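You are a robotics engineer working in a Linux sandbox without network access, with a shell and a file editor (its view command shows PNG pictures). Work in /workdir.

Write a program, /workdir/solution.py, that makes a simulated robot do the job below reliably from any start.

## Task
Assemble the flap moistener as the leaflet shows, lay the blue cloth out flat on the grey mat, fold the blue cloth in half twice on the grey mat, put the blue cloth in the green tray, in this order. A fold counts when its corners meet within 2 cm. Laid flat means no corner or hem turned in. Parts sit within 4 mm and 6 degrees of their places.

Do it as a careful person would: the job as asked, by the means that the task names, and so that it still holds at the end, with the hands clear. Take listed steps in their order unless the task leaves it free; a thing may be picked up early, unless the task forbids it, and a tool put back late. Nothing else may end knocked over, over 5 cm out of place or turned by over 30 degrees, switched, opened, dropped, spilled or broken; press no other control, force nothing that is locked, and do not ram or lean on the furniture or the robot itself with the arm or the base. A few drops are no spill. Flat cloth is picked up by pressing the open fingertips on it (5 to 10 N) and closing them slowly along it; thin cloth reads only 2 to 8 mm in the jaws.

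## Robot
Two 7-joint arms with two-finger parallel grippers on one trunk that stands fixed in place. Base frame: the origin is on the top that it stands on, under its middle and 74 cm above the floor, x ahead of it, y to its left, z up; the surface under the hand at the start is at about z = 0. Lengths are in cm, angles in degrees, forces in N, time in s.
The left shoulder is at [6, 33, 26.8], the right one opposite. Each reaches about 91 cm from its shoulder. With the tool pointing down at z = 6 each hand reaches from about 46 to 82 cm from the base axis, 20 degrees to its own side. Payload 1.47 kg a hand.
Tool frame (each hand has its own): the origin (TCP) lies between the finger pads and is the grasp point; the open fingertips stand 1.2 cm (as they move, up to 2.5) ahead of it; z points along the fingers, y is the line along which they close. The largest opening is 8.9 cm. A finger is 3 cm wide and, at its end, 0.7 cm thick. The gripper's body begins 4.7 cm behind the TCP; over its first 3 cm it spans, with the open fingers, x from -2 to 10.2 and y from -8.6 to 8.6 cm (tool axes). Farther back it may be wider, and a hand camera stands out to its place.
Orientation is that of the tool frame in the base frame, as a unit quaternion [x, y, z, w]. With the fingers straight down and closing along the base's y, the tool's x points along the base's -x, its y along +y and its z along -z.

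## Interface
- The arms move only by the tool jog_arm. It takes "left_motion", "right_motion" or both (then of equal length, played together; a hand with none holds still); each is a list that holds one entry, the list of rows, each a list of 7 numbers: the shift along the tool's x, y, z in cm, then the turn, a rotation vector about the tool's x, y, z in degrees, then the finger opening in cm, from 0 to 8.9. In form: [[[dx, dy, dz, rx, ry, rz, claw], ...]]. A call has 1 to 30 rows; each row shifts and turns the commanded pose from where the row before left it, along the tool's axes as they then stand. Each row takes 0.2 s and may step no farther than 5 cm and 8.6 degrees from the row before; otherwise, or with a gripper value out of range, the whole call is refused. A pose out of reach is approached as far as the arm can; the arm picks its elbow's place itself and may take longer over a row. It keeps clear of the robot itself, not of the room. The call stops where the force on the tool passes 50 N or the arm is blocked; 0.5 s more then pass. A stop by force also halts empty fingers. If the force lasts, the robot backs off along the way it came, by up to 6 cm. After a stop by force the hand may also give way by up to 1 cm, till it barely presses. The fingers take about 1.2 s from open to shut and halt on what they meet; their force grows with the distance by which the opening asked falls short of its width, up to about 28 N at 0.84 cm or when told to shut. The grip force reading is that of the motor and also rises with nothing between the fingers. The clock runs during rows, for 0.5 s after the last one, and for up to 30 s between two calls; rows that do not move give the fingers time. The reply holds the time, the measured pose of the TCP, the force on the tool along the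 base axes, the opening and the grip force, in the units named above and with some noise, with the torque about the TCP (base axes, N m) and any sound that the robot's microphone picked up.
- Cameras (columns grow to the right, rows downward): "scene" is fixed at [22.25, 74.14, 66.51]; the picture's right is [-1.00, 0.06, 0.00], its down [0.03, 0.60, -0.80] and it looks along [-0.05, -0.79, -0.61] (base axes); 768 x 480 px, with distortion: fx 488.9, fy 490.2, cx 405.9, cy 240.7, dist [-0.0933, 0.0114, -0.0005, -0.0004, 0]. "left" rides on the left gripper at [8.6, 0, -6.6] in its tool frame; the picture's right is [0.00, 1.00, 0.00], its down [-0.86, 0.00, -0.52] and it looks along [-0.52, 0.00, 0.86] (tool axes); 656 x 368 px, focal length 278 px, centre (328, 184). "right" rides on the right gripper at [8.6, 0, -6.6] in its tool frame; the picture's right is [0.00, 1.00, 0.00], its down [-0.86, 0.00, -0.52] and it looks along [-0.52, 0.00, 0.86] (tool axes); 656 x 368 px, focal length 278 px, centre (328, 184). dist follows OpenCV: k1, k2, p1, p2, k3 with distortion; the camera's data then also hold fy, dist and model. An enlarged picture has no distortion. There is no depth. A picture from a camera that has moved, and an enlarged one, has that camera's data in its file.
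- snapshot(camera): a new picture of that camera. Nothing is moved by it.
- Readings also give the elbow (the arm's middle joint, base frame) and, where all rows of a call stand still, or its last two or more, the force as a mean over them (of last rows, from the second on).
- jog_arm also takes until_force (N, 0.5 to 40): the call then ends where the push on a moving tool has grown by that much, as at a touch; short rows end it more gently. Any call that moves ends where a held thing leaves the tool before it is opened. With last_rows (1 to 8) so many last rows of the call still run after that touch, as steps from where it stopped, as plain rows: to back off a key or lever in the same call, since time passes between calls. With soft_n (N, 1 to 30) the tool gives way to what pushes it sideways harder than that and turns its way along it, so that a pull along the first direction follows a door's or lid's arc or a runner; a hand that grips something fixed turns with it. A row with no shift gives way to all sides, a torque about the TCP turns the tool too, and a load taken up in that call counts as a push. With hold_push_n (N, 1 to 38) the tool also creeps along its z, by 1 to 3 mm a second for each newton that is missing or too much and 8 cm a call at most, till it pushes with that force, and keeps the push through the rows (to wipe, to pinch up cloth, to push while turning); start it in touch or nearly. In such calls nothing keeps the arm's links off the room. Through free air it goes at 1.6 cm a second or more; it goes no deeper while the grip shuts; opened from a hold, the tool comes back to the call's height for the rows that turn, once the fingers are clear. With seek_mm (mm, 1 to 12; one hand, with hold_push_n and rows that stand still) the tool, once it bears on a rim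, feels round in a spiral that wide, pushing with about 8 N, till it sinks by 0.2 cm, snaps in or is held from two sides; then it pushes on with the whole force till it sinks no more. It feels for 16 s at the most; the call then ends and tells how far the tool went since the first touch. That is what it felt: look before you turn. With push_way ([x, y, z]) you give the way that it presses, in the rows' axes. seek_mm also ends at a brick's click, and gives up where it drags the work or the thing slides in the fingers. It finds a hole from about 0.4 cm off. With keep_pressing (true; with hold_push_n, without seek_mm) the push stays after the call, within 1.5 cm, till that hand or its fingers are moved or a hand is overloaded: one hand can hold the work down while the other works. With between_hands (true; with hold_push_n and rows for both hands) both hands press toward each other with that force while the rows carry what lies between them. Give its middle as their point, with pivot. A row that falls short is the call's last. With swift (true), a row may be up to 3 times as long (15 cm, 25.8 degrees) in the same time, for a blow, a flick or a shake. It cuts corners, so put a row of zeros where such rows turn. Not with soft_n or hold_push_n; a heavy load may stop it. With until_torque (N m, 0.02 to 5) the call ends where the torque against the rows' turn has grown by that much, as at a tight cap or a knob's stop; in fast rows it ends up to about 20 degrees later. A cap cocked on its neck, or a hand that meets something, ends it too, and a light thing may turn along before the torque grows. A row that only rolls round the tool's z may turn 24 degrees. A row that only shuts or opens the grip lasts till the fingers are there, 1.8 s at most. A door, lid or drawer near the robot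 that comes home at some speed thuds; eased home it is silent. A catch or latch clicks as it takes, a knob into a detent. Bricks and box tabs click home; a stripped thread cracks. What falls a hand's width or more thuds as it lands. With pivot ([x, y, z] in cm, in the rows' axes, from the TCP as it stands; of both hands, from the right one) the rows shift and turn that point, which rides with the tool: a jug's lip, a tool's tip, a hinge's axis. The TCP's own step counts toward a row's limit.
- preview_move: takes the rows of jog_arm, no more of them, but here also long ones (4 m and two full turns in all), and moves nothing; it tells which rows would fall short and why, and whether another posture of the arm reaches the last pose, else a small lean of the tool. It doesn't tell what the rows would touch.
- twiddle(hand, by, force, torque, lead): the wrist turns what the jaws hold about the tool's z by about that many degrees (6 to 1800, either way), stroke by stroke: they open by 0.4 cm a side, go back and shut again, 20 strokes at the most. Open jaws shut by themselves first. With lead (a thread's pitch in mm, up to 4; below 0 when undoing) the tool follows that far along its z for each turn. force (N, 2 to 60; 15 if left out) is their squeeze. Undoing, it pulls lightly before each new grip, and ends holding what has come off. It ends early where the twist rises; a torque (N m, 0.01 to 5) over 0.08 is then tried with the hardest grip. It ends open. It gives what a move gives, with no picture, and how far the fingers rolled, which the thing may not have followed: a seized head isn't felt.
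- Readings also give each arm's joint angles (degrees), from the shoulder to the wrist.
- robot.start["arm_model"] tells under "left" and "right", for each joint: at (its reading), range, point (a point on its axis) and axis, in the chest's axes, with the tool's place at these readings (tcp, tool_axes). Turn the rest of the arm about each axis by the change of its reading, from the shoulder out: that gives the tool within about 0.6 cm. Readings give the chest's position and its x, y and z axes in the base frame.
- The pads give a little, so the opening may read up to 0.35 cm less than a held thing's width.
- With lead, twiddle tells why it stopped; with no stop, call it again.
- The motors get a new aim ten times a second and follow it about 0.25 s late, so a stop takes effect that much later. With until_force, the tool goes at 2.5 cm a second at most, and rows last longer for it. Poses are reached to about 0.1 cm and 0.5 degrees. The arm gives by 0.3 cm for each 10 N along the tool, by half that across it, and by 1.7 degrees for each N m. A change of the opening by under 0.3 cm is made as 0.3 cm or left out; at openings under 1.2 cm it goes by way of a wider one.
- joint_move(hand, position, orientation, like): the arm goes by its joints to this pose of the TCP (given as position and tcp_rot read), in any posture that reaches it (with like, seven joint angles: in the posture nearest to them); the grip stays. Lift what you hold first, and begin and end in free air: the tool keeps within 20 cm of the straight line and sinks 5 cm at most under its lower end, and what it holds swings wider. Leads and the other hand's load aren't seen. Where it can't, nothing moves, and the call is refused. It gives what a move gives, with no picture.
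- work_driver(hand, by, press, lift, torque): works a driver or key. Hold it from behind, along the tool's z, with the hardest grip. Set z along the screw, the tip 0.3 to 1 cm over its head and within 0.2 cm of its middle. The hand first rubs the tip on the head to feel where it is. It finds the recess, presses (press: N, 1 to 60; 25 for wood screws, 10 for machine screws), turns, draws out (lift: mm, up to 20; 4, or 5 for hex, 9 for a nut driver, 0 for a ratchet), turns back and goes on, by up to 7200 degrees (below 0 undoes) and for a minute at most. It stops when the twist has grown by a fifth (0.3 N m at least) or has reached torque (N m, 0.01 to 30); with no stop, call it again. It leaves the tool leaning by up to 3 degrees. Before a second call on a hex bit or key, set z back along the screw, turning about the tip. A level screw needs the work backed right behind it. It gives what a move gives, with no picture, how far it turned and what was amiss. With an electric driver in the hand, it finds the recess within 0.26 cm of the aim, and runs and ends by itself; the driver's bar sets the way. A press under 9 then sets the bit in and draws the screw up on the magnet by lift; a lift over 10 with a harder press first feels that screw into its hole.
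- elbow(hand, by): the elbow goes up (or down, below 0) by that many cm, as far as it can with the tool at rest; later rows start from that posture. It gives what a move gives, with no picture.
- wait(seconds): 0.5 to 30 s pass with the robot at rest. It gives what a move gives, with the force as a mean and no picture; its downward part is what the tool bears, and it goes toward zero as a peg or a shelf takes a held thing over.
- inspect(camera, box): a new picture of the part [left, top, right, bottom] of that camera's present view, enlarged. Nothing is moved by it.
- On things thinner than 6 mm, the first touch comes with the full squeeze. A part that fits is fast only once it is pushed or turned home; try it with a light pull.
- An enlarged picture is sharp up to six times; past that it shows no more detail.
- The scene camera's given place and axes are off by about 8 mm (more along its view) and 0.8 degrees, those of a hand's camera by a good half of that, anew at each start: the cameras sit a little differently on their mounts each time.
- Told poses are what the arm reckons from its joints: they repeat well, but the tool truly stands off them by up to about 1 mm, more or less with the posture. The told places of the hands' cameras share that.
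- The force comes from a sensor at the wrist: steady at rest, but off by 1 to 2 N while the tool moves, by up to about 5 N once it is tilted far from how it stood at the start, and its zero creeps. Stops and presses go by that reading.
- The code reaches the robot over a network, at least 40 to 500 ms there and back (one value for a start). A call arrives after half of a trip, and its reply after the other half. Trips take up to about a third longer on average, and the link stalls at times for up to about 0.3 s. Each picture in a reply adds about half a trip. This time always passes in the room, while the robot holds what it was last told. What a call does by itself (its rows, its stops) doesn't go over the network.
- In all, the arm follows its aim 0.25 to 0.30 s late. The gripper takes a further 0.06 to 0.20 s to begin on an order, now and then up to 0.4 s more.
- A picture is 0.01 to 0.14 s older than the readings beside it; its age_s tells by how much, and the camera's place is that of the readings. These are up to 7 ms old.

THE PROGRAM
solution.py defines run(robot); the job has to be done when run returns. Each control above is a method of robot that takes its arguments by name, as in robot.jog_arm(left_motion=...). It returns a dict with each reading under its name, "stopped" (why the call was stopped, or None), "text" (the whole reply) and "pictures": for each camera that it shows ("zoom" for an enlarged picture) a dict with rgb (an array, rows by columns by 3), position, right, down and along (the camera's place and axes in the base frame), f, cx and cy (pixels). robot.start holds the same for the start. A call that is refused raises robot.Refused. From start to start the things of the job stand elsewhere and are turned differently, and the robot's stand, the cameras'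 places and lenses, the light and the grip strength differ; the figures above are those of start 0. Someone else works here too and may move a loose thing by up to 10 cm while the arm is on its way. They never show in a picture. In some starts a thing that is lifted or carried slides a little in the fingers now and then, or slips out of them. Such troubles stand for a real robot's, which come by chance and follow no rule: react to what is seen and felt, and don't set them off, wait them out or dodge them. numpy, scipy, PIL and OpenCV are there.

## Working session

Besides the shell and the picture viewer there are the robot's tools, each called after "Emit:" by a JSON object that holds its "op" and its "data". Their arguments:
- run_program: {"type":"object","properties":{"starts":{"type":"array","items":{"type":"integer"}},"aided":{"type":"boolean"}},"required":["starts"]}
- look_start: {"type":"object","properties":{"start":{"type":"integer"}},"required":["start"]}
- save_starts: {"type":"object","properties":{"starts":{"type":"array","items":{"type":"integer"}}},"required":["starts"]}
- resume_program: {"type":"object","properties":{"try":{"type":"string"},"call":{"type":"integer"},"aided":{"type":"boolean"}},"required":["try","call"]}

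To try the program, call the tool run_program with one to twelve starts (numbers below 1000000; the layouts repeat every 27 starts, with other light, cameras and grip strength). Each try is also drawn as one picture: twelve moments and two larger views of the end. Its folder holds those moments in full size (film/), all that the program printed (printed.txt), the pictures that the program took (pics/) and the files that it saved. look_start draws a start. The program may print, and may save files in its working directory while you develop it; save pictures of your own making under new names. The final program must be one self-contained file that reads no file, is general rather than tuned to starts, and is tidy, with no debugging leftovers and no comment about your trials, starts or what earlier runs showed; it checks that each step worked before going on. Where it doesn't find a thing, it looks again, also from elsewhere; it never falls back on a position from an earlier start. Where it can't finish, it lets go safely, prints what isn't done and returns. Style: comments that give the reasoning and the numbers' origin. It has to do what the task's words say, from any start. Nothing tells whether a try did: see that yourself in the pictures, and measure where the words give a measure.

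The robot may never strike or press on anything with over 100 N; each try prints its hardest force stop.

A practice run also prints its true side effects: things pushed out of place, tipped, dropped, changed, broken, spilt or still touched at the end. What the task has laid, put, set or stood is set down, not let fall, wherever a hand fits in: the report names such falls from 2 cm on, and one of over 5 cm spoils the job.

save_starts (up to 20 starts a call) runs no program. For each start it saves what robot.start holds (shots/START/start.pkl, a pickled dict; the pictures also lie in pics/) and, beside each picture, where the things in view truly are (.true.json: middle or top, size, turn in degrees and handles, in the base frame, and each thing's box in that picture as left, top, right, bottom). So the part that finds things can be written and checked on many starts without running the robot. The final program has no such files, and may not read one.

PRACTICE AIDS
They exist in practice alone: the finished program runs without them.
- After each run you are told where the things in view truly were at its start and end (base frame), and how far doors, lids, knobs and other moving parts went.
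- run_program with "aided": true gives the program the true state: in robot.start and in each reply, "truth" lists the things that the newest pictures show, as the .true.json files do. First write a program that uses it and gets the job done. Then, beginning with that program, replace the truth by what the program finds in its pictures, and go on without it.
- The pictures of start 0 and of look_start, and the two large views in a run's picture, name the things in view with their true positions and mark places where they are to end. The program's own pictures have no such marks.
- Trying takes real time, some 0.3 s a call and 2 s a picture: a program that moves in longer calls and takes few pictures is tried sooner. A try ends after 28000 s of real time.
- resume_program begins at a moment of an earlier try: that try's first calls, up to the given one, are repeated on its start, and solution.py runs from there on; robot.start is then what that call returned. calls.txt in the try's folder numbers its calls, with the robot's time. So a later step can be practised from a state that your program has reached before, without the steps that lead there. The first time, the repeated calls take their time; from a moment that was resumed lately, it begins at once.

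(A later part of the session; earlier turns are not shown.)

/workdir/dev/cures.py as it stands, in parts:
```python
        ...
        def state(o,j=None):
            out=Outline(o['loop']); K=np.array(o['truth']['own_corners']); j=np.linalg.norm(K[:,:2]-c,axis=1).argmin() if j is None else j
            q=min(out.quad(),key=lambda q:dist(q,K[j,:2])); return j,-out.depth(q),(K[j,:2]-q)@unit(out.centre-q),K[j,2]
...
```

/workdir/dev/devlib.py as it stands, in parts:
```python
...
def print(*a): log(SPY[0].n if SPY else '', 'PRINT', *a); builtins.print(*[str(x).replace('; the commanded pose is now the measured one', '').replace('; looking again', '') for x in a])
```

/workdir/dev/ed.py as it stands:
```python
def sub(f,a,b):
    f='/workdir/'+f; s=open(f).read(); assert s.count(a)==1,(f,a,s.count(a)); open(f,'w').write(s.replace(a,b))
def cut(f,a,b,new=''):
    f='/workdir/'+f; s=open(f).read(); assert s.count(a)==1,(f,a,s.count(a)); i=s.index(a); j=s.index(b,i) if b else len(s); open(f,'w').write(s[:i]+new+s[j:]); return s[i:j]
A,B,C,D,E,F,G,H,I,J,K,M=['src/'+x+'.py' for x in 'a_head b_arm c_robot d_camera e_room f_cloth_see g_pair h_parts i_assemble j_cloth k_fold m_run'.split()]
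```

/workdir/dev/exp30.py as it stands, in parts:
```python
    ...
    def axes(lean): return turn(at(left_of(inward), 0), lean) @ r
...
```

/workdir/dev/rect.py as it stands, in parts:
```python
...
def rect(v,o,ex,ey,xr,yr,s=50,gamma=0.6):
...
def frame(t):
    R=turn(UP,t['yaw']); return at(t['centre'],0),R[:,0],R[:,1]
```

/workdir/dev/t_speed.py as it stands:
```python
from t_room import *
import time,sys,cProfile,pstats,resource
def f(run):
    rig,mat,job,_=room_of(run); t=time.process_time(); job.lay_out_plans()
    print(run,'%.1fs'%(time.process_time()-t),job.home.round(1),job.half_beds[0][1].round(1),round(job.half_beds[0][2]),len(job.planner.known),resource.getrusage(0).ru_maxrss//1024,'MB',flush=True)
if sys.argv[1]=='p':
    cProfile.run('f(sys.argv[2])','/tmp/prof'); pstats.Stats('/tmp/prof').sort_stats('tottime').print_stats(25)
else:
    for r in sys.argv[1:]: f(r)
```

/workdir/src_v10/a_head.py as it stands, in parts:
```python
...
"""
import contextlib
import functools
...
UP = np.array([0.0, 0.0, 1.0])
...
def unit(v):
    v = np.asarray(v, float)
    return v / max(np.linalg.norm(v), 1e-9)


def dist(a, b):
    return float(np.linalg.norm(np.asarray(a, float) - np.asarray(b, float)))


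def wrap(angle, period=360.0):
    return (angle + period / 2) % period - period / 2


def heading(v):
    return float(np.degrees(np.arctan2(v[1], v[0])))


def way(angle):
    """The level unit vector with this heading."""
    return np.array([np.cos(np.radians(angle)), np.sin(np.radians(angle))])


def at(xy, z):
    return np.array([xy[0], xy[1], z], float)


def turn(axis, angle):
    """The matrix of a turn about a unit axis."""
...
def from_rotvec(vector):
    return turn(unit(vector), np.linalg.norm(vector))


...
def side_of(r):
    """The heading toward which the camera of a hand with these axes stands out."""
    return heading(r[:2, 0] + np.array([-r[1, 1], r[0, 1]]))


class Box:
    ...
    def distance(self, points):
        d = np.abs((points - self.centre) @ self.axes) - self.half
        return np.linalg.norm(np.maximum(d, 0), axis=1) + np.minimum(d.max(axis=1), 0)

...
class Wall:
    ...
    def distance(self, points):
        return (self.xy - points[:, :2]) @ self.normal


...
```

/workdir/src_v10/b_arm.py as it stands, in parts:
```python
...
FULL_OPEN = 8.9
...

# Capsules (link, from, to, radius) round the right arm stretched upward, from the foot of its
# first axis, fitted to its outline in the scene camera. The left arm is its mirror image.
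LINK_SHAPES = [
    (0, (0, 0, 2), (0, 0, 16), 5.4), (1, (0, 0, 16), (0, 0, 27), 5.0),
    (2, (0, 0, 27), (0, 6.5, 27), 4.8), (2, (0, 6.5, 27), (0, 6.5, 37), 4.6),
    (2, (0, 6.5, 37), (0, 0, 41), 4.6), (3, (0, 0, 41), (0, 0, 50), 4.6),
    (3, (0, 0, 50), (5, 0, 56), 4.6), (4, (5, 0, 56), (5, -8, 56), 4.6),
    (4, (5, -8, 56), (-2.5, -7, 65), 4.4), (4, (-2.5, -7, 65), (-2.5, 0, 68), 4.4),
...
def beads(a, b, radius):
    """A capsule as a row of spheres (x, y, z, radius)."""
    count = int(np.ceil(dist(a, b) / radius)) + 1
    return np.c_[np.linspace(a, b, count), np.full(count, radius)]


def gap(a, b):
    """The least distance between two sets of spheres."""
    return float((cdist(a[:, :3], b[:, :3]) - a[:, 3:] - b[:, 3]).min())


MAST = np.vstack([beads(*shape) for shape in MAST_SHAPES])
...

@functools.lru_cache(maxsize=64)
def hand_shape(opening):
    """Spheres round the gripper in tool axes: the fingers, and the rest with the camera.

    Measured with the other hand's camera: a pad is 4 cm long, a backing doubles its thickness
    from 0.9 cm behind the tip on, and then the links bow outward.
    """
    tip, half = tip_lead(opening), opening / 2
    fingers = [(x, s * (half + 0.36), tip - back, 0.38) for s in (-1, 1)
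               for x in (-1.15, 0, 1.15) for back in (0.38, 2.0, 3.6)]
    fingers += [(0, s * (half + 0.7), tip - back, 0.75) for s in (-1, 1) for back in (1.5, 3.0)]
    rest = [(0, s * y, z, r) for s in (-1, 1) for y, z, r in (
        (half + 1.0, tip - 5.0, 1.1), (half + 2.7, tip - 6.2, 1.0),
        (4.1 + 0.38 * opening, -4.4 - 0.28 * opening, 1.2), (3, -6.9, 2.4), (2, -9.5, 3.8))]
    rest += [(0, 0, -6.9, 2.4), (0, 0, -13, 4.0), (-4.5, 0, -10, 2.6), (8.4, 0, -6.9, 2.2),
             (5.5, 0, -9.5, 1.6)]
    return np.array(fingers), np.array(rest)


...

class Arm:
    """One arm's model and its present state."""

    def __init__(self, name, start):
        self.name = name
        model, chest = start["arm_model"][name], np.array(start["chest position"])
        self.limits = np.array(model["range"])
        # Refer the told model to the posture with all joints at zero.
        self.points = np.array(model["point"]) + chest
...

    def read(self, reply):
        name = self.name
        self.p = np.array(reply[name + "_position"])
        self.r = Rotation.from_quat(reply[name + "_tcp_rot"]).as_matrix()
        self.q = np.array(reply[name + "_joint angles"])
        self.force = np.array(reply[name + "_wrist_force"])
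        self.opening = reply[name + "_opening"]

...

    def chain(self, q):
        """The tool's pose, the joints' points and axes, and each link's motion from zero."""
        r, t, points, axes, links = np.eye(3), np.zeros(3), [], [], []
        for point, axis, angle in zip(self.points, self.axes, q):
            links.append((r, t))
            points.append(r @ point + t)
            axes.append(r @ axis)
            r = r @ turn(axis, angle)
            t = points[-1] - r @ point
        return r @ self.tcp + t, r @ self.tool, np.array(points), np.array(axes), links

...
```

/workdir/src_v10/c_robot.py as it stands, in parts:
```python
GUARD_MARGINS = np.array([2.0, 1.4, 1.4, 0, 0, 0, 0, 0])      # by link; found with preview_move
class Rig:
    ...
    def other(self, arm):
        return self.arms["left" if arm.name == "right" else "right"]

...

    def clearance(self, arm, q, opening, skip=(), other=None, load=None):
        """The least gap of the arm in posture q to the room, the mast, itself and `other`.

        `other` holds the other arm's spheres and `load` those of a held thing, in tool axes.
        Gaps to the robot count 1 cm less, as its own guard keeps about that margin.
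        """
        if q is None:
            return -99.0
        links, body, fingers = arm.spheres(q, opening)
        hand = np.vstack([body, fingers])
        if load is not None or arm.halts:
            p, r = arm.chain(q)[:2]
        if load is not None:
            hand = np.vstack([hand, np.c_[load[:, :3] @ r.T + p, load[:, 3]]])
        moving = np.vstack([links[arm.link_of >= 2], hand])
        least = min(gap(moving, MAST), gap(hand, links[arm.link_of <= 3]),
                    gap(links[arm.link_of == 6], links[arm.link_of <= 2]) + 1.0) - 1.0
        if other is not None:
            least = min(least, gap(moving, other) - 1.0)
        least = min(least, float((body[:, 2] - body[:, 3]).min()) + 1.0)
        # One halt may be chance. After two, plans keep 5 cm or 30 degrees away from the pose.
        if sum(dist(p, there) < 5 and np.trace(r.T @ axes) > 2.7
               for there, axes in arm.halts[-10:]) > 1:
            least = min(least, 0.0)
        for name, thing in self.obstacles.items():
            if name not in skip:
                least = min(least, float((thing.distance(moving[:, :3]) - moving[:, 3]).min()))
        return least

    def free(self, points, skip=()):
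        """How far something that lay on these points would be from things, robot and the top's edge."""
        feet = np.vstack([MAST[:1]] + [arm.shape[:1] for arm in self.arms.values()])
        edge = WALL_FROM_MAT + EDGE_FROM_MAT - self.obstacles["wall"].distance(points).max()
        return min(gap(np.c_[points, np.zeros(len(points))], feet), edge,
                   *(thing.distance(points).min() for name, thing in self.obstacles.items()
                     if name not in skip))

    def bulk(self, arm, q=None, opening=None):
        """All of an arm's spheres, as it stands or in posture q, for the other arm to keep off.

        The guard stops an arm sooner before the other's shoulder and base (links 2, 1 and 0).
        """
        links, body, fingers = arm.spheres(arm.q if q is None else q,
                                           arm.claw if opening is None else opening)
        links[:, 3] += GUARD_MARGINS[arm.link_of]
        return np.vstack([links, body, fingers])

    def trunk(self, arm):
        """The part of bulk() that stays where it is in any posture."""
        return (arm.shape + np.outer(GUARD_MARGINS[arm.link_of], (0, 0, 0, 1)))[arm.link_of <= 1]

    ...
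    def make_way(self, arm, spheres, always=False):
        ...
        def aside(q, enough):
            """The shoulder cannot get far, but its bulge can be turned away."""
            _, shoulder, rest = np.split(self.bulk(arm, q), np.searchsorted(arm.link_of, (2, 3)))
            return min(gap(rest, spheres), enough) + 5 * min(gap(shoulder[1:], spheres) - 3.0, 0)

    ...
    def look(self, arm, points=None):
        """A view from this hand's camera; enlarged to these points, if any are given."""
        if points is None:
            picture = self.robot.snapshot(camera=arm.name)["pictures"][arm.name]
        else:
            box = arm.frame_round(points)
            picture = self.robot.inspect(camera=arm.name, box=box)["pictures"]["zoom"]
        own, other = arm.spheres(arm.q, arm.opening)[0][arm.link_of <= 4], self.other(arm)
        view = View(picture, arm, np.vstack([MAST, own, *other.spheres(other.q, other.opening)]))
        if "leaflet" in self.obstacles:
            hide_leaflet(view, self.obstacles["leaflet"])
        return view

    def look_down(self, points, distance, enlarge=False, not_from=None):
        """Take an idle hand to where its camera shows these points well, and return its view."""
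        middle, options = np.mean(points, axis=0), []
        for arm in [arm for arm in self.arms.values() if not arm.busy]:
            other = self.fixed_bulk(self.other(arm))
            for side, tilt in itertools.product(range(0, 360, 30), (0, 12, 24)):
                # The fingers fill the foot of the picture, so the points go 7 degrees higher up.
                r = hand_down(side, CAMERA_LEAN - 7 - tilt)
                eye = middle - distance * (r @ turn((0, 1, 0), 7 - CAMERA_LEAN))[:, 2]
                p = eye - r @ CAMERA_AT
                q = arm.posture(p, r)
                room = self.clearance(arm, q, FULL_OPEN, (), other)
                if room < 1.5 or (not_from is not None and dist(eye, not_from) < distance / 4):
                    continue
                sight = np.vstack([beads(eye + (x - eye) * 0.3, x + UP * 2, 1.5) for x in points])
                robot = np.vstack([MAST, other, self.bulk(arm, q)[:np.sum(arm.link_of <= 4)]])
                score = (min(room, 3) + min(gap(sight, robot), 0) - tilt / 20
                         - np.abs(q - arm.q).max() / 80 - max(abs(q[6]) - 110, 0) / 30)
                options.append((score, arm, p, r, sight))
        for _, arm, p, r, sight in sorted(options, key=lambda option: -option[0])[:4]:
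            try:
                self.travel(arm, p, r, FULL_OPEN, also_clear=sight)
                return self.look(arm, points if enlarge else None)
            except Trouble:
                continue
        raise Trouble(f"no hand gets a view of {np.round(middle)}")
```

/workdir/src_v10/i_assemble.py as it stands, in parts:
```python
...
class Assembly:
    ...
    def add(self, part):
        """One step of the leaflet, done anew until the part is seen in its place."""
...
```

```bash
cd /workdir/dev; head -12 t_plan.py; python3 - <<'EOF'
from ed import *
cut(B,'class Arm:','    def read(self, reply):','''def twist(axis, point):
    """The 4 x 4 matrix that gives each point's speed in a turn about this axis."""
    spin = np.cross(np.eye(3), axis)
    return np.vstack([np.c_[spin, -spin @ point], np.zeros(4)])


def seen_from_link(vector, angles):
    """A vector in the axes of the link that follows these joints (radians; about z, y, z, ...)."""
    x, y, z = vector
    for index, angle in enumerate(angles):
        s, c = math.sin(angle), math.cos(angle)
        x, y, z = (c * x - s * z, y, s * x + c * z) if index % 2 else (c * x + s * y, c * y - s * x, z)
    return x, y, z


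def reach(x, y, z, swing):
    """Joints 1 to 4 (radians) that take the wrist this far from the shoulder, or None."""
    bend = (x * x + y * y + z * z - abs(UPPER_ARM) ** 2 - abs(FOREARM) ** 2) / (
        2 * abs(UPPER_ARM * FOREARM))
    if abs(bend) > 1:
        return None
    elbow = math.acos(bend) + cmath.phase(UPPER_ARM / FOREARM)
    span = UPPER_ARM + FOREARM * cmath.rect(1, elbow)
    aside = span.imag * math.sin(swing)
    if math.hypot(x, y) < abs(aside):
        return None
    ahead = math.sqrt(x * x + y * y - aside * aside)
    return (math.atan2(y, x) - math.atan2(aside, ahead),
            math.atan2(ahead, z) - math.atan2(span.imag * math.cos(swing), span.real), swing, elbow)


class Arm:
    """One arm's model and its present state."""

    def __init__(self, name, start):
        self.name = name
        model = start["arm_model"][name]
        self.limits = (np.array(model["range"]) + (3, -1.5)).tolist()
        self.limits[3][0] = 38.0      # the arm is stretched straight with joint 4 at 23 degrees
        self.shoulder = np.add(model["point"][0], start["chest position"])
        self.base, self.mirror = self.shoulder[:2], float(np.sign(model["axis"][0][2]))
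        members = np.cumsum([0, 0, 0, UPPER_ARM, FOREARM, 0, HAND])
        points = self.shoulder + np.c_[members.imag, np.zeros(7), members.real]
        self.twists = np.array([twist((0, 1, 0) if index % 2 else UP * self.mirror, point)
                                for index, point in enumerate(points)])
        self.tool = np.vstack([np.c_[np.diag([-1, -1, 1]), points[6]], (0, 0, 0, 1)])
        foot, flip = at(self.base, 0), np.array([1, self.mirror, 1])
        shapes = [(link, beads(foot + flip * a, foot + flip * b, r))
                  for link, a, b, r in LINK_SHAPES]
        self.link_of = np.concatenate([np.full(len(s), link) for link, s in shapes])
        self.first = np.searchsorted(self.link_of, range(8)).tolist()     # each link's first sphere
        self.shape = np.vstack([s for _, s in shapes])
        self.mount = np.zeros(6)
        self.busy = False
        self.halts = []          # poses that it could not get to, or past
        self.read(start)
        self.aim_p, self.aim_r, self.claw = self.p, self.r, FULL_OPEN
        picture = start["pictures"][name]
        self.focal, self.frame = picture["f"], np.array(np.shape(picture["rgb"])[1::-1])

''')
s=open(B).read(); s=s[:s.index('    def chain(self, q):')]
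s+='''    def frames(self, q):
        """Each link's motion from the stretched posture, the base's first and the tool's last."""
        angles, eye = np.radians(q)[:, None, None], np.eye(4)
        steps = eye + np.sin(angles) * self.twists + (1 - np.cos(angles)) * self.twists @ self.twists
        steps[-1] = steps[-1] @ self.tool
        return np.array(list(itertools.accumulate(steps, np.matmul, initial=eye)))

    def pose(self, q):
        tool = self.frames(q)[-1]
        return tool[:3, 3].copy(), tool[:3, :3]

    def follow(self, p, r, q):
        """Joint angles near q for this pose, with joint 3 (the elbow's swing) kept; or None.

        Joint 7 sets where the wrist is, and that sets joints 1 to 4. So joint 7 is turned, by
        the secant method, until the axis of joint 6 stands square to the forearm.
        """
        rows, stem = r.tolist(), (p - self.shoulder - HAND.real * r[:, 2]).tolist()
        swing, roll = math.radians(q[2] * self.mirror), math.radians(q[6] * self.mirror)
        step, before = 0.05, None
        for _ in range(14):
            s, c = math.sin(roll), math.cos(roll)
            joints = reach(*[v + HAND.imag * (c * x - s * y) for v, (x, y, _) in zip(stem, rows)], swing)
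            if joints is None:
                return None
            x, y, skew = seen_from_link([-s * x - c * y for x, y, _ in rows], joints)
            if abs(skew) < 1e-4:
                break
            if before is not None:
                step = max(-0.5, min(0.5, step * skew / (before - skew + 1e-12)))
            roll, before = roll + step, skew
        else:
            return None
        turning = math.atan2(-x, y)
        x, _, z = seen_from_link([row[2] for row in rows], (*joints, turning))
        found = [math.degrees(angle) * (1 if index % 2 else self.mirror)
                 for index, angle in enumerate((*joints, turning, math.atan2(x, z), roll))]
        found[0] = q[0] + wrap(found[0] - q[0])
        inside = all(low < angle < high for angle, (low, high) in zip(found, self.limits))
        return np.array(found) if inside else None

    def posture(self, p, r, swing=0.0):
        """The elbow-up posture for this pose, or None. Joint 7 is 0 with the camera outward."""
        outward = heading(p[:2] - HAND.real * r[:2, 2] - self.base)
        roll = max(-165, min(165, self.mirror * wrap(outward - side_of(r))))
        return self.follow(p, r, [self.mirror * outward - swing, 0, swing, 0, 0, 0, roll])

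    def spheres(self, q, opening, load=()):
        """The links, the gripper's body, the fingers and their load as spheres in the base frame."""
        frames, own = self.frames(q)[:, :3], np.concatenate([self.shape, hand_shape(opening), *load])
        count, centres = len(self.shape), own.copy()
        centres[:, 3] = 1
        own[:count, :3] = np.einsum("nij,nj->ni", frames[self.link_of], centres[:count])
        own[count:, :3] = centres[count:] @ frames[-1].T
        return own
'''
open(B,'w').write(s)
sub(B,'''# Capsules (link''','''# With all joints at zero the arm stands stretched upward, and its joints turn about z and y by
# turns. Its members, from the robot's arm_model, as complex numbers: up + 1j * ahead.
UPPER_ARM, FOREARM, HAND = 29.3 + 5.25j, 34.25 - 7.75j, 24.67 - 7.6j
# Capsules (link''')
sub(B,'''in tool axes: the fingers, and the rest with the camera.''','''in tool axes: its body with the camera, then the fingers.''')
sub(B,'''    return np.array(fingers), np.array(rest)''','''    return np.array(rest + fingers)''')
sub(A,'import contextlib','import cmath\nimport contextlib')
sub(A,'''    return float(np.degrees(np.arctan2(v[1], v[0])))''','''    return math.degrees(math.atan2(v[1], v[0]))''')
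sub(A,'''    return np.array([np.cos(np.radians(angle)), np.sin(np.radians(angle))])''','''    return np.array([math.cos(math.radians(angle)), math.sin(math.radians(angle))])''')
sub(A,'''    return v / max(np.linalg.norm(v), 1e-9)''','''    return v / max(math.hypot(*v), 1e-9)''')
sub(A,'''    return float(np.linalg.norm(np.asarray(a, float) - np.asarray(b, float)))''','''    return math.dist(a, b)''')
sub(A,'''    return turn(unit(vector), np.linalg.norm(vector))''','''    return turn(unit(vector), math.hypot(*vector))''')
sub(A,'''    return heading(r[:2, 0] + np.array([-r[1, 1], r[0, 1]]))''','''    return heading((r[0, 0] - r[1, 1], r[1, 0] + r[0, 1]))''')
cut(C,'    def clearance(','    def free(','''    def clearance(self, arm, q, opening, skip=(), other=None, load=()):
        """The least gap of the arm in posture q to the room, the mast, itself and `other`.

        `other` holds the other arm's spheres and `load` those of held things, in tool axes.
        Gaps to the robot count 1 cm less, as its own guard keeps about that margin.
        """
        if q is None:
            return -99.0
        own, first = arm.spheres(q, opening, load), arm.first
        moving, hand = own[first[2]:], own[first[7]:]
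        body = hand[:BODY_SPHERES]
        least = min(gap(moving, MAST) - 1.0, gap(hand, own[:first[4]]) - 1.0,
                    gap(own[first[6]:first[7]], own[:first[3]]),
                    (body[:, 2] - body[:, 3]).min() + 1.0)
        if other is not None:
            least = min(least, gap(moving, other) - 1.0)
        if len(arm.halts) > 1:
            # One halt may be chance. After two, plans keep 5 cm or 30 degrees away from the pose.
            p, r = arm.pose(q)
            if sum(dist(p, there) < 5 and np.vdot(r, axes) > 2.7 for there, axes in arm.halts[-10:]) > 1:
                least = min(least, 0.0)
        for name, thing in self.obstacles.items():
            if name not in skip:
                least = min(least, (thing.distance(moving[:, :3]) - moving[:, 3]).min())
        return float(least)

''')
cut(C,'''        links, body, fingers = arm.spheres(arm.q if q is None else q,''','    def trunk(','''        own = arm.spheres(arm.q if q is None else q, arm.claw if opening is None else opening)
        own[:len(arm.link_of), 3] += GUARD_MARGINS[arm.link_of]
        return own

''')
s=open(C).read()
import re
s=re.sub(r'arm\.chain\(([a-z]+)\)\[:2\]',r'arm.pose(\1)',s); s=s.replace('arm.chain(','arm.pose(')
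s=s.replace('load=None','load=()').replace("np.searchsorted(arm.link_of, (2, 3))","arm.first[2:4]")
s=s.replace("arm.spheres(arm.q, arm.opening)[0][arm.link_of <= 4]","arm.spheres(arm.q, arm.opening)[:arm.first[5]]").replace("*other.spheres(other.q, other.opening)","other.spheres(other.q, other.opening)").replace("[:np.sum(arm.link_of <= 4)]","[:arm.first[5]]")
open(C,'w').write(s)
sub(B,'''@functools.lru_cache(maxsize=64)''','''BODY_SPHERES = 15


@functools.lru_cache(maxsize=64)''')
EOF
grep -n "load" ../src/[d-m]_*.py; grep -n "dist(" ../src/[d-i]_*.py | cut -c1-150; grep -n "unit(" ../src/[d-i]_*.py | cut -c1-150
```

```text
# offline: can the cloth steps be planned in every layout?
from t_feas import *
import time
np.set_printoptions(precision=1,suppress=True)
MATS={3:8,12:8,18:8}
def mat_of(s,T):
    if 'grey mat' in T: m=T['grey mat']; return np.array([*m['top'][:2],m['yaw']])
    if s in MATS: return np.array([13.6,-9,-45])
    return np.array([28.3,{0:9,4:24,7:19,16:19,17:14,19:19,21:19}[s],-90])
def square(c,yaw,a=CLOTH_SIDE,b=CLOTH_SIDE): return Outline(placed(np.array([[-a,-b,0],[a,-b,0],[a,b,0],[-a,b,0]])/2,(*c,yaw))[:,:2])
class Stop(Exception): pass
def setup(s):
../src/i_assemble.py:308:                        load=np.c_[(hull - arm.p) @ arm.r, np.zeros(len(hull))])
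../src/k_fold.py:263:        self.rig.travel(arm, *poses[4][arm], load=hanging)
../src/e_room.py:73:        if dist(eye_a, eye_b) < 6 or min(len(keys_a), len(keys_b)) < 2:
../src/e_room.py:80:                if min(s, t) > 12 and dist(eye_a + s * ray_a, eye_b + t * ray_b) < 0.25:
../src/f_cloth_see.py:61:                    and dist(meeting(*sides), loop[index]) < near
../src/f_cloth_see.py:90:            if all(dist(corner.xy, other.xy) > 1 for other in self.corners):
../src/f_cloth_see.py:107:            if len(run) > 2 and 19 < dist(first.xy, last.xy) < CLOTH_SIDE + 2 and length < CLOTH_SIDE + 6:
../src/h_parts.py:32:    count = max(int(dist(a, b) / EDGE_STEP), 1)
../src/h_parts.py:270:        self.scale = view.focal / dist(self.middle, view.pose()[0])      # pixels to a centimetre
../src/i_assemble.py:52:        screens = [other for other in self.others(part) if dist(other.p, part.p) < 15
../src/i_assemble.py:77:                if score < 0.12 or any(dist(xy, other) < 1.5 for other in tried):
../src/i_assemble.py:94:        if dist(part.p[:2], seat[:2]) < 7:
../src/i_assemble.py:101:                        dist(part.p[:2], seat[:2]) > 2.5 or part.p[2] > seat[2] - 0.5):
../src/i_assemble.py:147:        skip = [part.name] + [other.name for other in self.built if dist(other.p, part.p) < 4]
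../src/i_assemble.py:196:                            + max(crowding(end), (25 - dist(end, self.mat[:2])) / 6))
../src/i_assemble.py:228:        rig, walled = self.rig, dist(part.p[:2], self.well.p[:2]) < 2.5
../src/i_assemble.py:232:        skip, options = [other.name for other in self.parts if dist(other.p, part.p) < 4], []
../src/i_assemble.py:272:            elif dist(before, part.p) < 1.2 and (part.round or abs(wrap(yaw - part.yaw)) < 10):
../src/i_assemble.py:317:            for spot in sorted(spots, key=lambda spot: dist(spot, part.p)):
../src/i_assemble.py:359:            if beside is not None and dist(part.p[:2], bearer.p[:2]) > 15:
../src/i_assemble.py:378:            if dist(p, upright[0]) > (0.75 if part.round else 1.6) or np.linalg.norm(
../src/i_assemble.py:419:            return fit.adopt((1.6, 1.6, 0, 0, 0, 0)) and dist(part.p, self.seat_of(part)) < 0.36
../src/i_assemble.py:447:            if spot is not None and dist(spot[:2], part.p[:2]) > 1:
../src/i_assemble.py:461:                if part.round and dist(part.p, self.seat_of(part)) < 1.9:
../src/d_camera.py:66:BALL = np.array([unit(d) for d in itertools.product((-1, 0, 1), repeat=3) if any(d)])
../src/f_cloth_see.py:41:    return float(np.abs((points - points[0]) @ left_of(unit(points[-1] - points[0]))).max())
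../src/f_cloth_see.py:67:        self.inward = unit(self.ways[0] + self.ways[1])
../src/f_cloth_see.py:148:    return [unit(quad[k] + quad[k - 1] - 2 * quad.mean(axis=0)) for k in range(4)]
../src/g_pair.py:40:        shift = at(unit(lean), 0) * -0.8 * (self.tip[2] <= 0)
../src/h_parts.py:34:    return np.c_[a + shares * np.subtract(b, a), np.tile(unit(np.subtract(b, a)), (count, 1))]
../src/h_parts.py:187:                _, y, z = turn((1, 0, 0), angle) @ unit(toward) * radius + UP * 1.9
../src/i_assemble.py:230:        shift, high = at(end - part.p[:2] + unit(offset) * 0.3, 0), UP * (8 if walled else 4)
../src/i_assemble.py:248:        rig.move(arm, arm.aim_p + at(unit(offset) * -0.4, 0.4))
../src/i_assemble.py:347:        swing = Rotation.align_vectors([want, UP], [unit(along), unit(top)])[0].as_matrix()Traceback (most recent call last):
  File "<stdin>", line 63, in <module>
FileNotFoundError: [Errno 2] No such file or directory: 'src/b_arm.py'
```

```bash
cd /workdir/dev; cat ed.py; python3 - <<'EOF'
from ed import *
import os
_o=open
def open(f,*a): return _o('/workdir/'+f,*a)
s=open(B).read(); s=s[:s.index('    def chain(self, q):')]
s+='''    def frames(self, q):
        """Each link's motion from the stretched posture, the base's first; then the tool's pose."""
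        angles, eye = np.radians(q)[:, None, None], np.eye(4)
        steps = eye + np.sin(angles) * self.twists + (1 - np.cos(angles)) * self.twists @ self.twists
        steps[-1] = steps[-1] @ self.tool
        return np.array(list(itertools.accumulate(steps, np.matmul, initial=eye)))

    def pose(self, q):
        tool = self.frames(q)[-1]
        return tool[:3, 3].copy(), tool[:3, :3]

    def follow(self, p, r, q):
        """Joint angles near q for this pose, with joint 3 (the elbow's swing) kept; or None.

        Joint 7 sets where the wrist is, and that sets joints 1 to 4. So joint 7 is turned, by
        the secant method, until the axis of joint 6 stands square to the forearm.
        """
        rows, stem = r.tolist(), (p - self.shoulder - HAND.real * r[:, 2]).tolist()
        swing, roll = math.radians(q[2] * self.mirror), math.radians(q[6] * self.mirror)
        step, before = 0.05, None
        for _ in range(14):
            s, c = math.sin(roll), math.cos(roll)
            joints = reach(*[v + HAND.imag * (c * x - s * y) for v, (x, y, _) in zip(stem, rows)], swing)
            if joints is None:
                return None
            x, y, skew = seen_from_link([-s * x - c * y for x, y, _ in rows], joints)
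            if abs(skew) < 1e-4:
                break
            if before is not None:
                step = max(-0.5, min(0.5, step * skew / (before - skew + 1e-12)))
            roll, before = roll + step, skew
        else:
            return None
        turning = math.atan2(-x, y)
        x, _, z = seen_from_link([row[2] for row in rows], (*joints, turning))
        found = [math.degrees(angle) * (1 if index % 2 else self.mirror)
                 for index, angle in enumerate((*joints, turning, math.atan2(x, z), roll))]
        found[0] = q[0] + wrap(found[0] - q[0])
        inside = all(low < angle < high for angle, (low, high) in zip(found, self.limits))
        return np.array(found) if inside else None

    def posture(self, p, r, swing=0.0):
        """The elbow-up posture for this pose, or None. Joint 7 is 0 with the camera outward."""
        outward = heading(p[:2] - HAND.real * r[:2, 2] - self.base)
        roll = max(-165, min(165, self.mirror * wrap(outward - side_of(r))))
        return self.follow(p, r, [self.mirror * outward - swing, 0, swing, 0, 0, 0, roll])

    def spheres(self, q, opening, load=()):
        """The links, the gripper's body, the fingers and their load as spheres in the base frame."""
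        frames, own = self.frames(q)[:, :3], np.concatenate([self.shape, hand_shape(opening), *load])
        count, centres = len(self.shape), own.copy()
        centres[:, 3] = 1
        own[:count, :3] = np.einsum("nij,nj->ni", frames[self.link_of], centres[:count])
        own[count:, :3] = centres[count:] @ frames[-1].T
        return own
'''
open(B,'w').write(s)
sub(B,'''# Capsules (link''','''# With all joints at zero the arm stands stretched upward, and its joints turn about z and y by
# turns. Its members, from the robot's arm_model, as complex numbers: up + 1j * ahead.
UPPER_ARM, FOREARM, HAND = 29.3 + 5.25j, 34.25 - 7.75j, 24.67 - 7.6j
# Capsules (link''')
sub(B,'''in tool axes: the fingers, and the rest with the camera.''','''in tool axes: its body with the camera, then the fingers.''')
sub(B,'''    return np.array(fingers), np.array(rest)''','''    return np.array(rest + fingers)''')
sub(A,'import contextlib','import cmath\nimport contextlib')
sub(A,'''    return float(np.degrees(np.arctan2(v[1], v[0])))''','''    return math.degrees(math.atan2(v[1], v[0]))''')
sub(A,'''    return np.array([np.cos(np.radians(angle)), np.sin(np.radians(angle))])''','''    return np.array([math.cos(math.radians(angle)), math.sin(math.radians(angle))])''')
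sub(A,'''    return v / max(np.linalg.norm(v), 1e-9)''','''    return v / max(math.hypot(*v), 1e-9)''')
sub(A,'''    return float(np.linalg.norm(np.asarray(a, float) - np.asarray(b, float)))''','''    return math.hypot(*np.subtract(a, b))''')
sub(A,'''    return turn(unit(vector), np.linalg.norm(vector))''','''    return turn(unit(vector), math.hypot(*vector))''')
sub(A,'''    return heading(r[:2, 0] + np.array([-r[1, 1], r[0, 1]]))''','''    return heading((r[0, 0] - r[1, 1], r[1, 0] + r[0, 1]))''')
cut(C,'    def clearance(','    def free(','''    def clearance(self, arm, q, opening, skip=(), other=None, load=()):
        """The least gap of the arm in posture q to the room, the mast, itself and `other`.

        `other` holds the other arm's spheres and `load` those of held things, in tool axes.
        Gaps to the robot count 1 cm less, as its own guard keeps about that margin.
        """
        if q is None:
            return -99.0
        own, first = arm.spheres(q, opening, load), arm.first
        moving, hand = own[first[2]:], own[first[7]:]
        body = hand[:BODY_SPHERES]
        least = min(gap(moving, MAST) - 1.0, gap(hand, own[:first[4]]) - 1.0,
                    gap(own[first[6]:first[7]], own[:first[3]]),
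                    (body[:, 2] - body[:, 3]).min() + 1.0)
        if other is not None:
            least = min(least, gap(moving, other) - 1.0)
        if len(arm.halts) > 1:
            # One halt may be chance. After two, plans keep 5 cm or 30 degrees away from the pose.
            p, r = arm.pose(q)
            if sum(dist(p, there) < 5 and np.vdot(r, axes) > 2.7 for there, axes in arm.halts[-10:]) > 1:
                least = min(least, 0.0)
        for name, thing in self.obstacles.items():
            if name not in skip:
                least = min(least, (thing.distance(moving[:, :3]) - moving[:, 3]).min())
        return float(least)

''')
cut(C,'''        links, body, fingers = arm.spheres(arm.q if q is None else q,''','    def trunk(','''        own = arm.spheres(arm.q if q is None else q, arm.claw if opening is None else opening)
        own[:len(arm.link_of), 3] += GUARD_MARGINS[arm.link_of]
        return own

''')
s=open(C).read()
import re
s=re.sub(r'arm\.chain\(([a-z]+)\)\[:2\]',r'arm.pose(\1)',s); s=s.replace('arm.chain(','arm.pose(')
s=s.replace('load=None','load=()').replace("np.searchsorted(arm.link_of, (2, 3))","arm.first[2:4]")
s=s.replace("arm.spheres(arm.q, arm.opening)[0][arm.link_of <= 4]","arm.spheres(arm.q, arm.opening)[:arm.first[5]]").replace("*other.spheres(other.q, other.opening)","other.spheres(other.q, other.opening)").replace("[:np.sum(arm.link_of <= 4)]","[:arm.first[5]]")
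open(C,'w').write(s)
sub(B,'''@functools.lru_cache(maxsize=64)''','''BODY_SPHERES = 15


@functools.lru_cache(maxsize=64)''')
sub(I,"load=np.c_[(hull - arm.p) @ arm.r, np.zeros(len(hull))])","load=[np.c_[(hull - arm.p) @ arm.r, np.zeros(len(hull))]])")
sub(K,"load=hanging)","load=[hanging])")
EOF
cat > t_ik.py <<'EOF'
import pickle,glob,time,numpy as np
def load(d):
    g={}; exec("".join(open(f).read()+"\n" for f in sorted(glob.glob('/workdir/%s/[a-y]_*.py'%d))),g); return g
O,N=load('src_v10'),load('src')
st=pickle.load(open('../shots/1/start.pkl','rb')); rng=np.random.default_rng(0)
for h in ('left','right'):
    a,b=O['Arm'](h,st),N['Arm'](h,st); res={}; ta=tb=0; ex=[]
    print(np.abs(a.chain(a.q)[0]-b.pose(a.q)[0]).max(), np.abs(np.vstack(a.spheres(a.q,3.0))-b.spheres(a.q,3.0)).max())
    for i in range(4000):
        R=rng.uniform(10,80); p=N['at'](a.base+R*N['way'](rng.uniform(-120,120)),rng.uniform(0,45)); r=N['from_rotvec'](np.r_[rng.normal(0,15,2),0])@N['hand_down'](rng.uniform(0,360)); sw=rng.choice([0,0,0,30,-30,55,-55])
        t=time.time(); qa=a.posture(p,r,sw); ta+=time.time()-t; t=time.time(); qb=b.posture(p,r,sw); tb+=time.time()-t
        k=('none' if qa is None else 'ok','none' if qb is None else 'ok', '' if qa is None or qb is None else 'same' if np.abs(qa-qb).max()<2 else 'diff')
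        if qb is not None: assert np.abs(b.pose(qb)[0]-p).max()<0.02 and np.abs(b.pose(qb)[1]-r).max()<1e-3
        res[k]=res.get(k,0)+1
        if k[2]=='diff' or k[0]!=k[1]: ex.append((round(R),round(p[2]),sw,None if qa is None else qa.round(),None if qb is None else qb.round()))
    print(res,ta/4,tb/4)
for e in ex[:25]: print(*e)
EOF
OMP_NUM_THREADS=1 python3 t_ik.py
```

```text
def sub(f,a,b):
    f='/workdir/'+f; s=open(f).read(); assert s.count(a)==1,(f,a,s.count(a)); open(f,'w').write(s.replace(a,b))
def cut(f,a,b,new=''):
    f='/workdir/'+f; s=open(f).read(); assert s.count(a)==1,(f,a,s.count(a)); i=s.index(a); j=s.index(b,i) if b else len(s); open(f,'w').write(s[:i]+new+s[j:]); return s[i:j]
A,B,C,D,E,F,G,H,I,J,K,M=['src/'+x+'.py' for x in 'a_head b_arm c_robot d_camera e_room f_cloth_see g_pair h_parts i_assemble j_cloth k_fold m_run'.split()]
0.007958030050915 0.009630524967420229
{('ok', 'ok', 'same'): 2492, ('none', 'none', ''): 1381, ('ok', 'none', ''): 110, ('ok', 'ok', 'diff'): 13, ('none', 'ok', ''): 4} 0.8749512434005737 0.03808218240737915
0.0053337790930072515 0.014052876380716839
{('none', 'none', ''): 1460, ('ok', 'ok', 'same'): 2433, ('ok', 'none', ''): 89, ('ok', 'ok', 'diff'): 10, ('none', 'ok', ''): 8} 0.9294864535331726 0.039670467376708984
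31 22 -55 [ 19. -76. -55. 157. -42.  67. 103.] None
14 36 0 [ -4. -87.   0. 149.  24. 106. -97.] None
23 14 -55 [ 144.  -96.  -55.  176.  -64.   86. -128.] None
40 32 55 [ -7. -43.  55. 120.  57. 104. -90.] None
24 29 30 [-32. -86.  30. 161.  27.  76.  59.] None
17 43 30 [-44. -62.  30. 112.  19. 136.  58.] None
28 27 55 [-119.  -44.   55.  129.   18.   94. -137.] None
19 43 -30 [ 71. -49. -30. 111. -24. 135. -25.] None
54 1 0 [  81.   29.    0.  123.   86.   27. -131.] [  65.   45.    0.  106. -107.  -35.   47.]
18 31 30 [  1. -67.  30. 140.  25. 114.  87.] None
44 1 -55 [ 83.  32. -55. 140.  95.  23.  40.] None
11 24 0 [ 157. -104.    0.  165.   -0.  154.   57.] None
31 27 55 [-127.  -78.   55.  158.   21.   57. -116.] None
43 9 30 [ 82.   1.  30. 148.  93.  24.  72.] None
27 19 55 [-37. -62.  55. 149.  40.  85. -96.] None
22 17 -55 [113. -81. -55. 171. -29.  69.   0.] None
14 38 -30 [ 65. -63. -30. 135. -21. 156. -68.] None
62 33 55 [-70.  14.  55.  99. -18.  47. 173.] None
20 22 30 [-60. -81.  30. 163.  45. 103.  46.] None
22 43 30 [-132.  -56.   30.  115.   17.  115.   51.] None
10 16 -30 [ 72. -87. -30. 174. -24. 101.  84.] None
12 10 -55 [ -8. -94. -55. 176. -50. 108. -90.] None
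23 14 -55 [ 75. -76. -55. 171. -41.  67.  96.] None
29 23 -55 [130. -72. -55. 165. -17.  52. 160.] None
11 18 30 [ -54. -104.   30.  169.   34.  131.   71.] None
```

```bash
cd /workdir/dev; python3 - <<'EOF'
from ed import *
sub(B,'''def reach(x, y, z, swing):
    """Joints 1 to 4 (radians) that take the wrist this far from the shoulder, or None."""''','''def reach(x, y, z, swing, behind):
    """Joints 1 to 4 (radians) that take the wrist this far from the shoulder, or None.

    The sign of `behind` tells whether the arm leans so far back that the wrist is behind it.
    """''')
sub(B,'''    if math.hypot(x, y) < abs(aside):
        return None
    ahead = math.sqrt(x * x + y * y - aside * aside)''','''    if math.hypot(x, y) < abs(aside):
        return None
    ahead = math.copysign(math.sqrt(x * x + y * y - aside * aside), -behind)''')
sub(B,'''        swing, roll = math.radians(q[2] * self.mirror), math.radians(q[6] * self.mirror)
        step, before = 0.05, None''','''        lean, swing, elbow, roll = map(math.radians, (q[1], q[2] * self.mirror, q[3], q[6] * self.mirror))
        span = UPPER_ARM + FOREARM * cmath.rect(1, elbow)
        behind = -span.imag * math.cos(swing) * math.cos(lean) - span.real * math.sin(lean)
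        step, before = 0.05, None''')
sub(B,'''            joints = reach(*[v + HAND.imag * (c * x - s * y) for v, (x, y, _) in zip(stem, rows)], swing)''','''            wrist = [v + HAND.imag * (c * x - s * y) for v, (x, y, _) in zip(stem, rows)]
            joints = reach(*wrist, swing, behind)''')
sub(B,"swing, 0, swing, 0, 0, 0, roll]","swing, 0, swing, 110, 0, 70, roll]")
EOF
OMP_NUM_THREADS=1 python3 t_ik.py | head -4; OMP_NUM_THREADS=1 python3 t_speed.py 074_start17 074_start22;  OMP_NUM_THREADS=1 python3 t_speed.py p 074_start22 | cut -c1-130 | head -36
```

```text
0.007958030050915 0.009630524967420229
{('ok', 'ok', 'same'): 2492, ('none', 'none', ''): 1381, ('ok', 'none', ''): 110, ('ok', 'ok', 'diff'): 13, ('none', 'ok', ''): 4} 0.8239057660102844 0.03696250915527344
0.0053337790930072515 0.014052876380716839
{('none', 'none', ''): 1460, ('ok', 'ok', 'same'): 2433, ('ok', 'none', ''): 89, ('ok', 'ok', 'diff'): 10, ('none', 'ok', ''): 8} 0.8116711974143982 0.03447699546813965
074_start17 14.9s [28.2 14. ] [32.2  8. ] 180 20059 166 MB
074_start22 45.3s [ 23.5 -16. ] [ 19.3 -14.6] 135 69898 330 MB
074_start22 67.1s [ 23.5 -16. ] [ 19.3 -14.6] 135 69898 331 MB
Sat Dec 26 06:20:20 2026    /tmp/prof

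         71272604 function calls (71264740 primitive calls) in 67.397 seconds

   Ordered by: internal time
   List reduced from 308 to 25 due to restriction <25>

   ncalls  tottime  percall  cumtime  percall filename:lineno(function)
  2547735    5.971    0.000    5.971    0.000 {method 'reduce' of 'numpy.ufunc' objects}
   638982    5.813    0.000   12.719    0.000 <string>:96(distance)
   338298    3.966    0.000    3.966    0.000 {built-in method scipy.spatial._distance_pybind.cdist_euclidean}
   338298    2.614    0.000    8.592    0.000 <string>:172(gap)
   111430    2.433    0.000    2.958    0.000 <string>:304(frames)
  4763415    1.975    0.000    1.975    0.000 {built-in method numpy.array}
    71708    1.683    0.000    5.342    0.000 <string>:315(follow)
    70905    1.481    0.000   21.381    0.000 <string>:378(clearance)
    33223    1.368    0.000   11.000    0.000 <string>:2849(arc)
   481773    1.360    0.000   10.947    0.000 <string>:1255(__init__)
   111430    1.355    0.000    4.863    0.000 <string>:354(spheres)
   770376    1.178    0.000    1.178    0.000 {method 'round' of 'numpy.ndarray' objects}
   282014    1.126    0.000    1.895    0.000 <string>:236(reach)
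   288601    0.993    0.000   34.953    0.000 <string>:1288(option)
    70998    0.926    0.000    2.536    0.000 <string>:132(distance)
  6069792    0.807    0.000    0.835    0.000 {built-in method builtins.isinstance}
   329714    0.793    0.000    1.308    0.000 <string>:55(turn)
   344077    0.768    0.000    1.128    0.000 <string>:227(seen_from_link)
   462631    0.754    0.000    4.180    0.000 <string>:1266(cost)
   123801    0.678    0.000   43.763    0.000 <string>:1298(fit)
  2816333    0.655    0.000    0.655    0.000 {built-in method numpy.asarray}
   462631    0.605    0.000    0.605    0.000 {built-in method numpy._core._multiarray_umath.interp}
```

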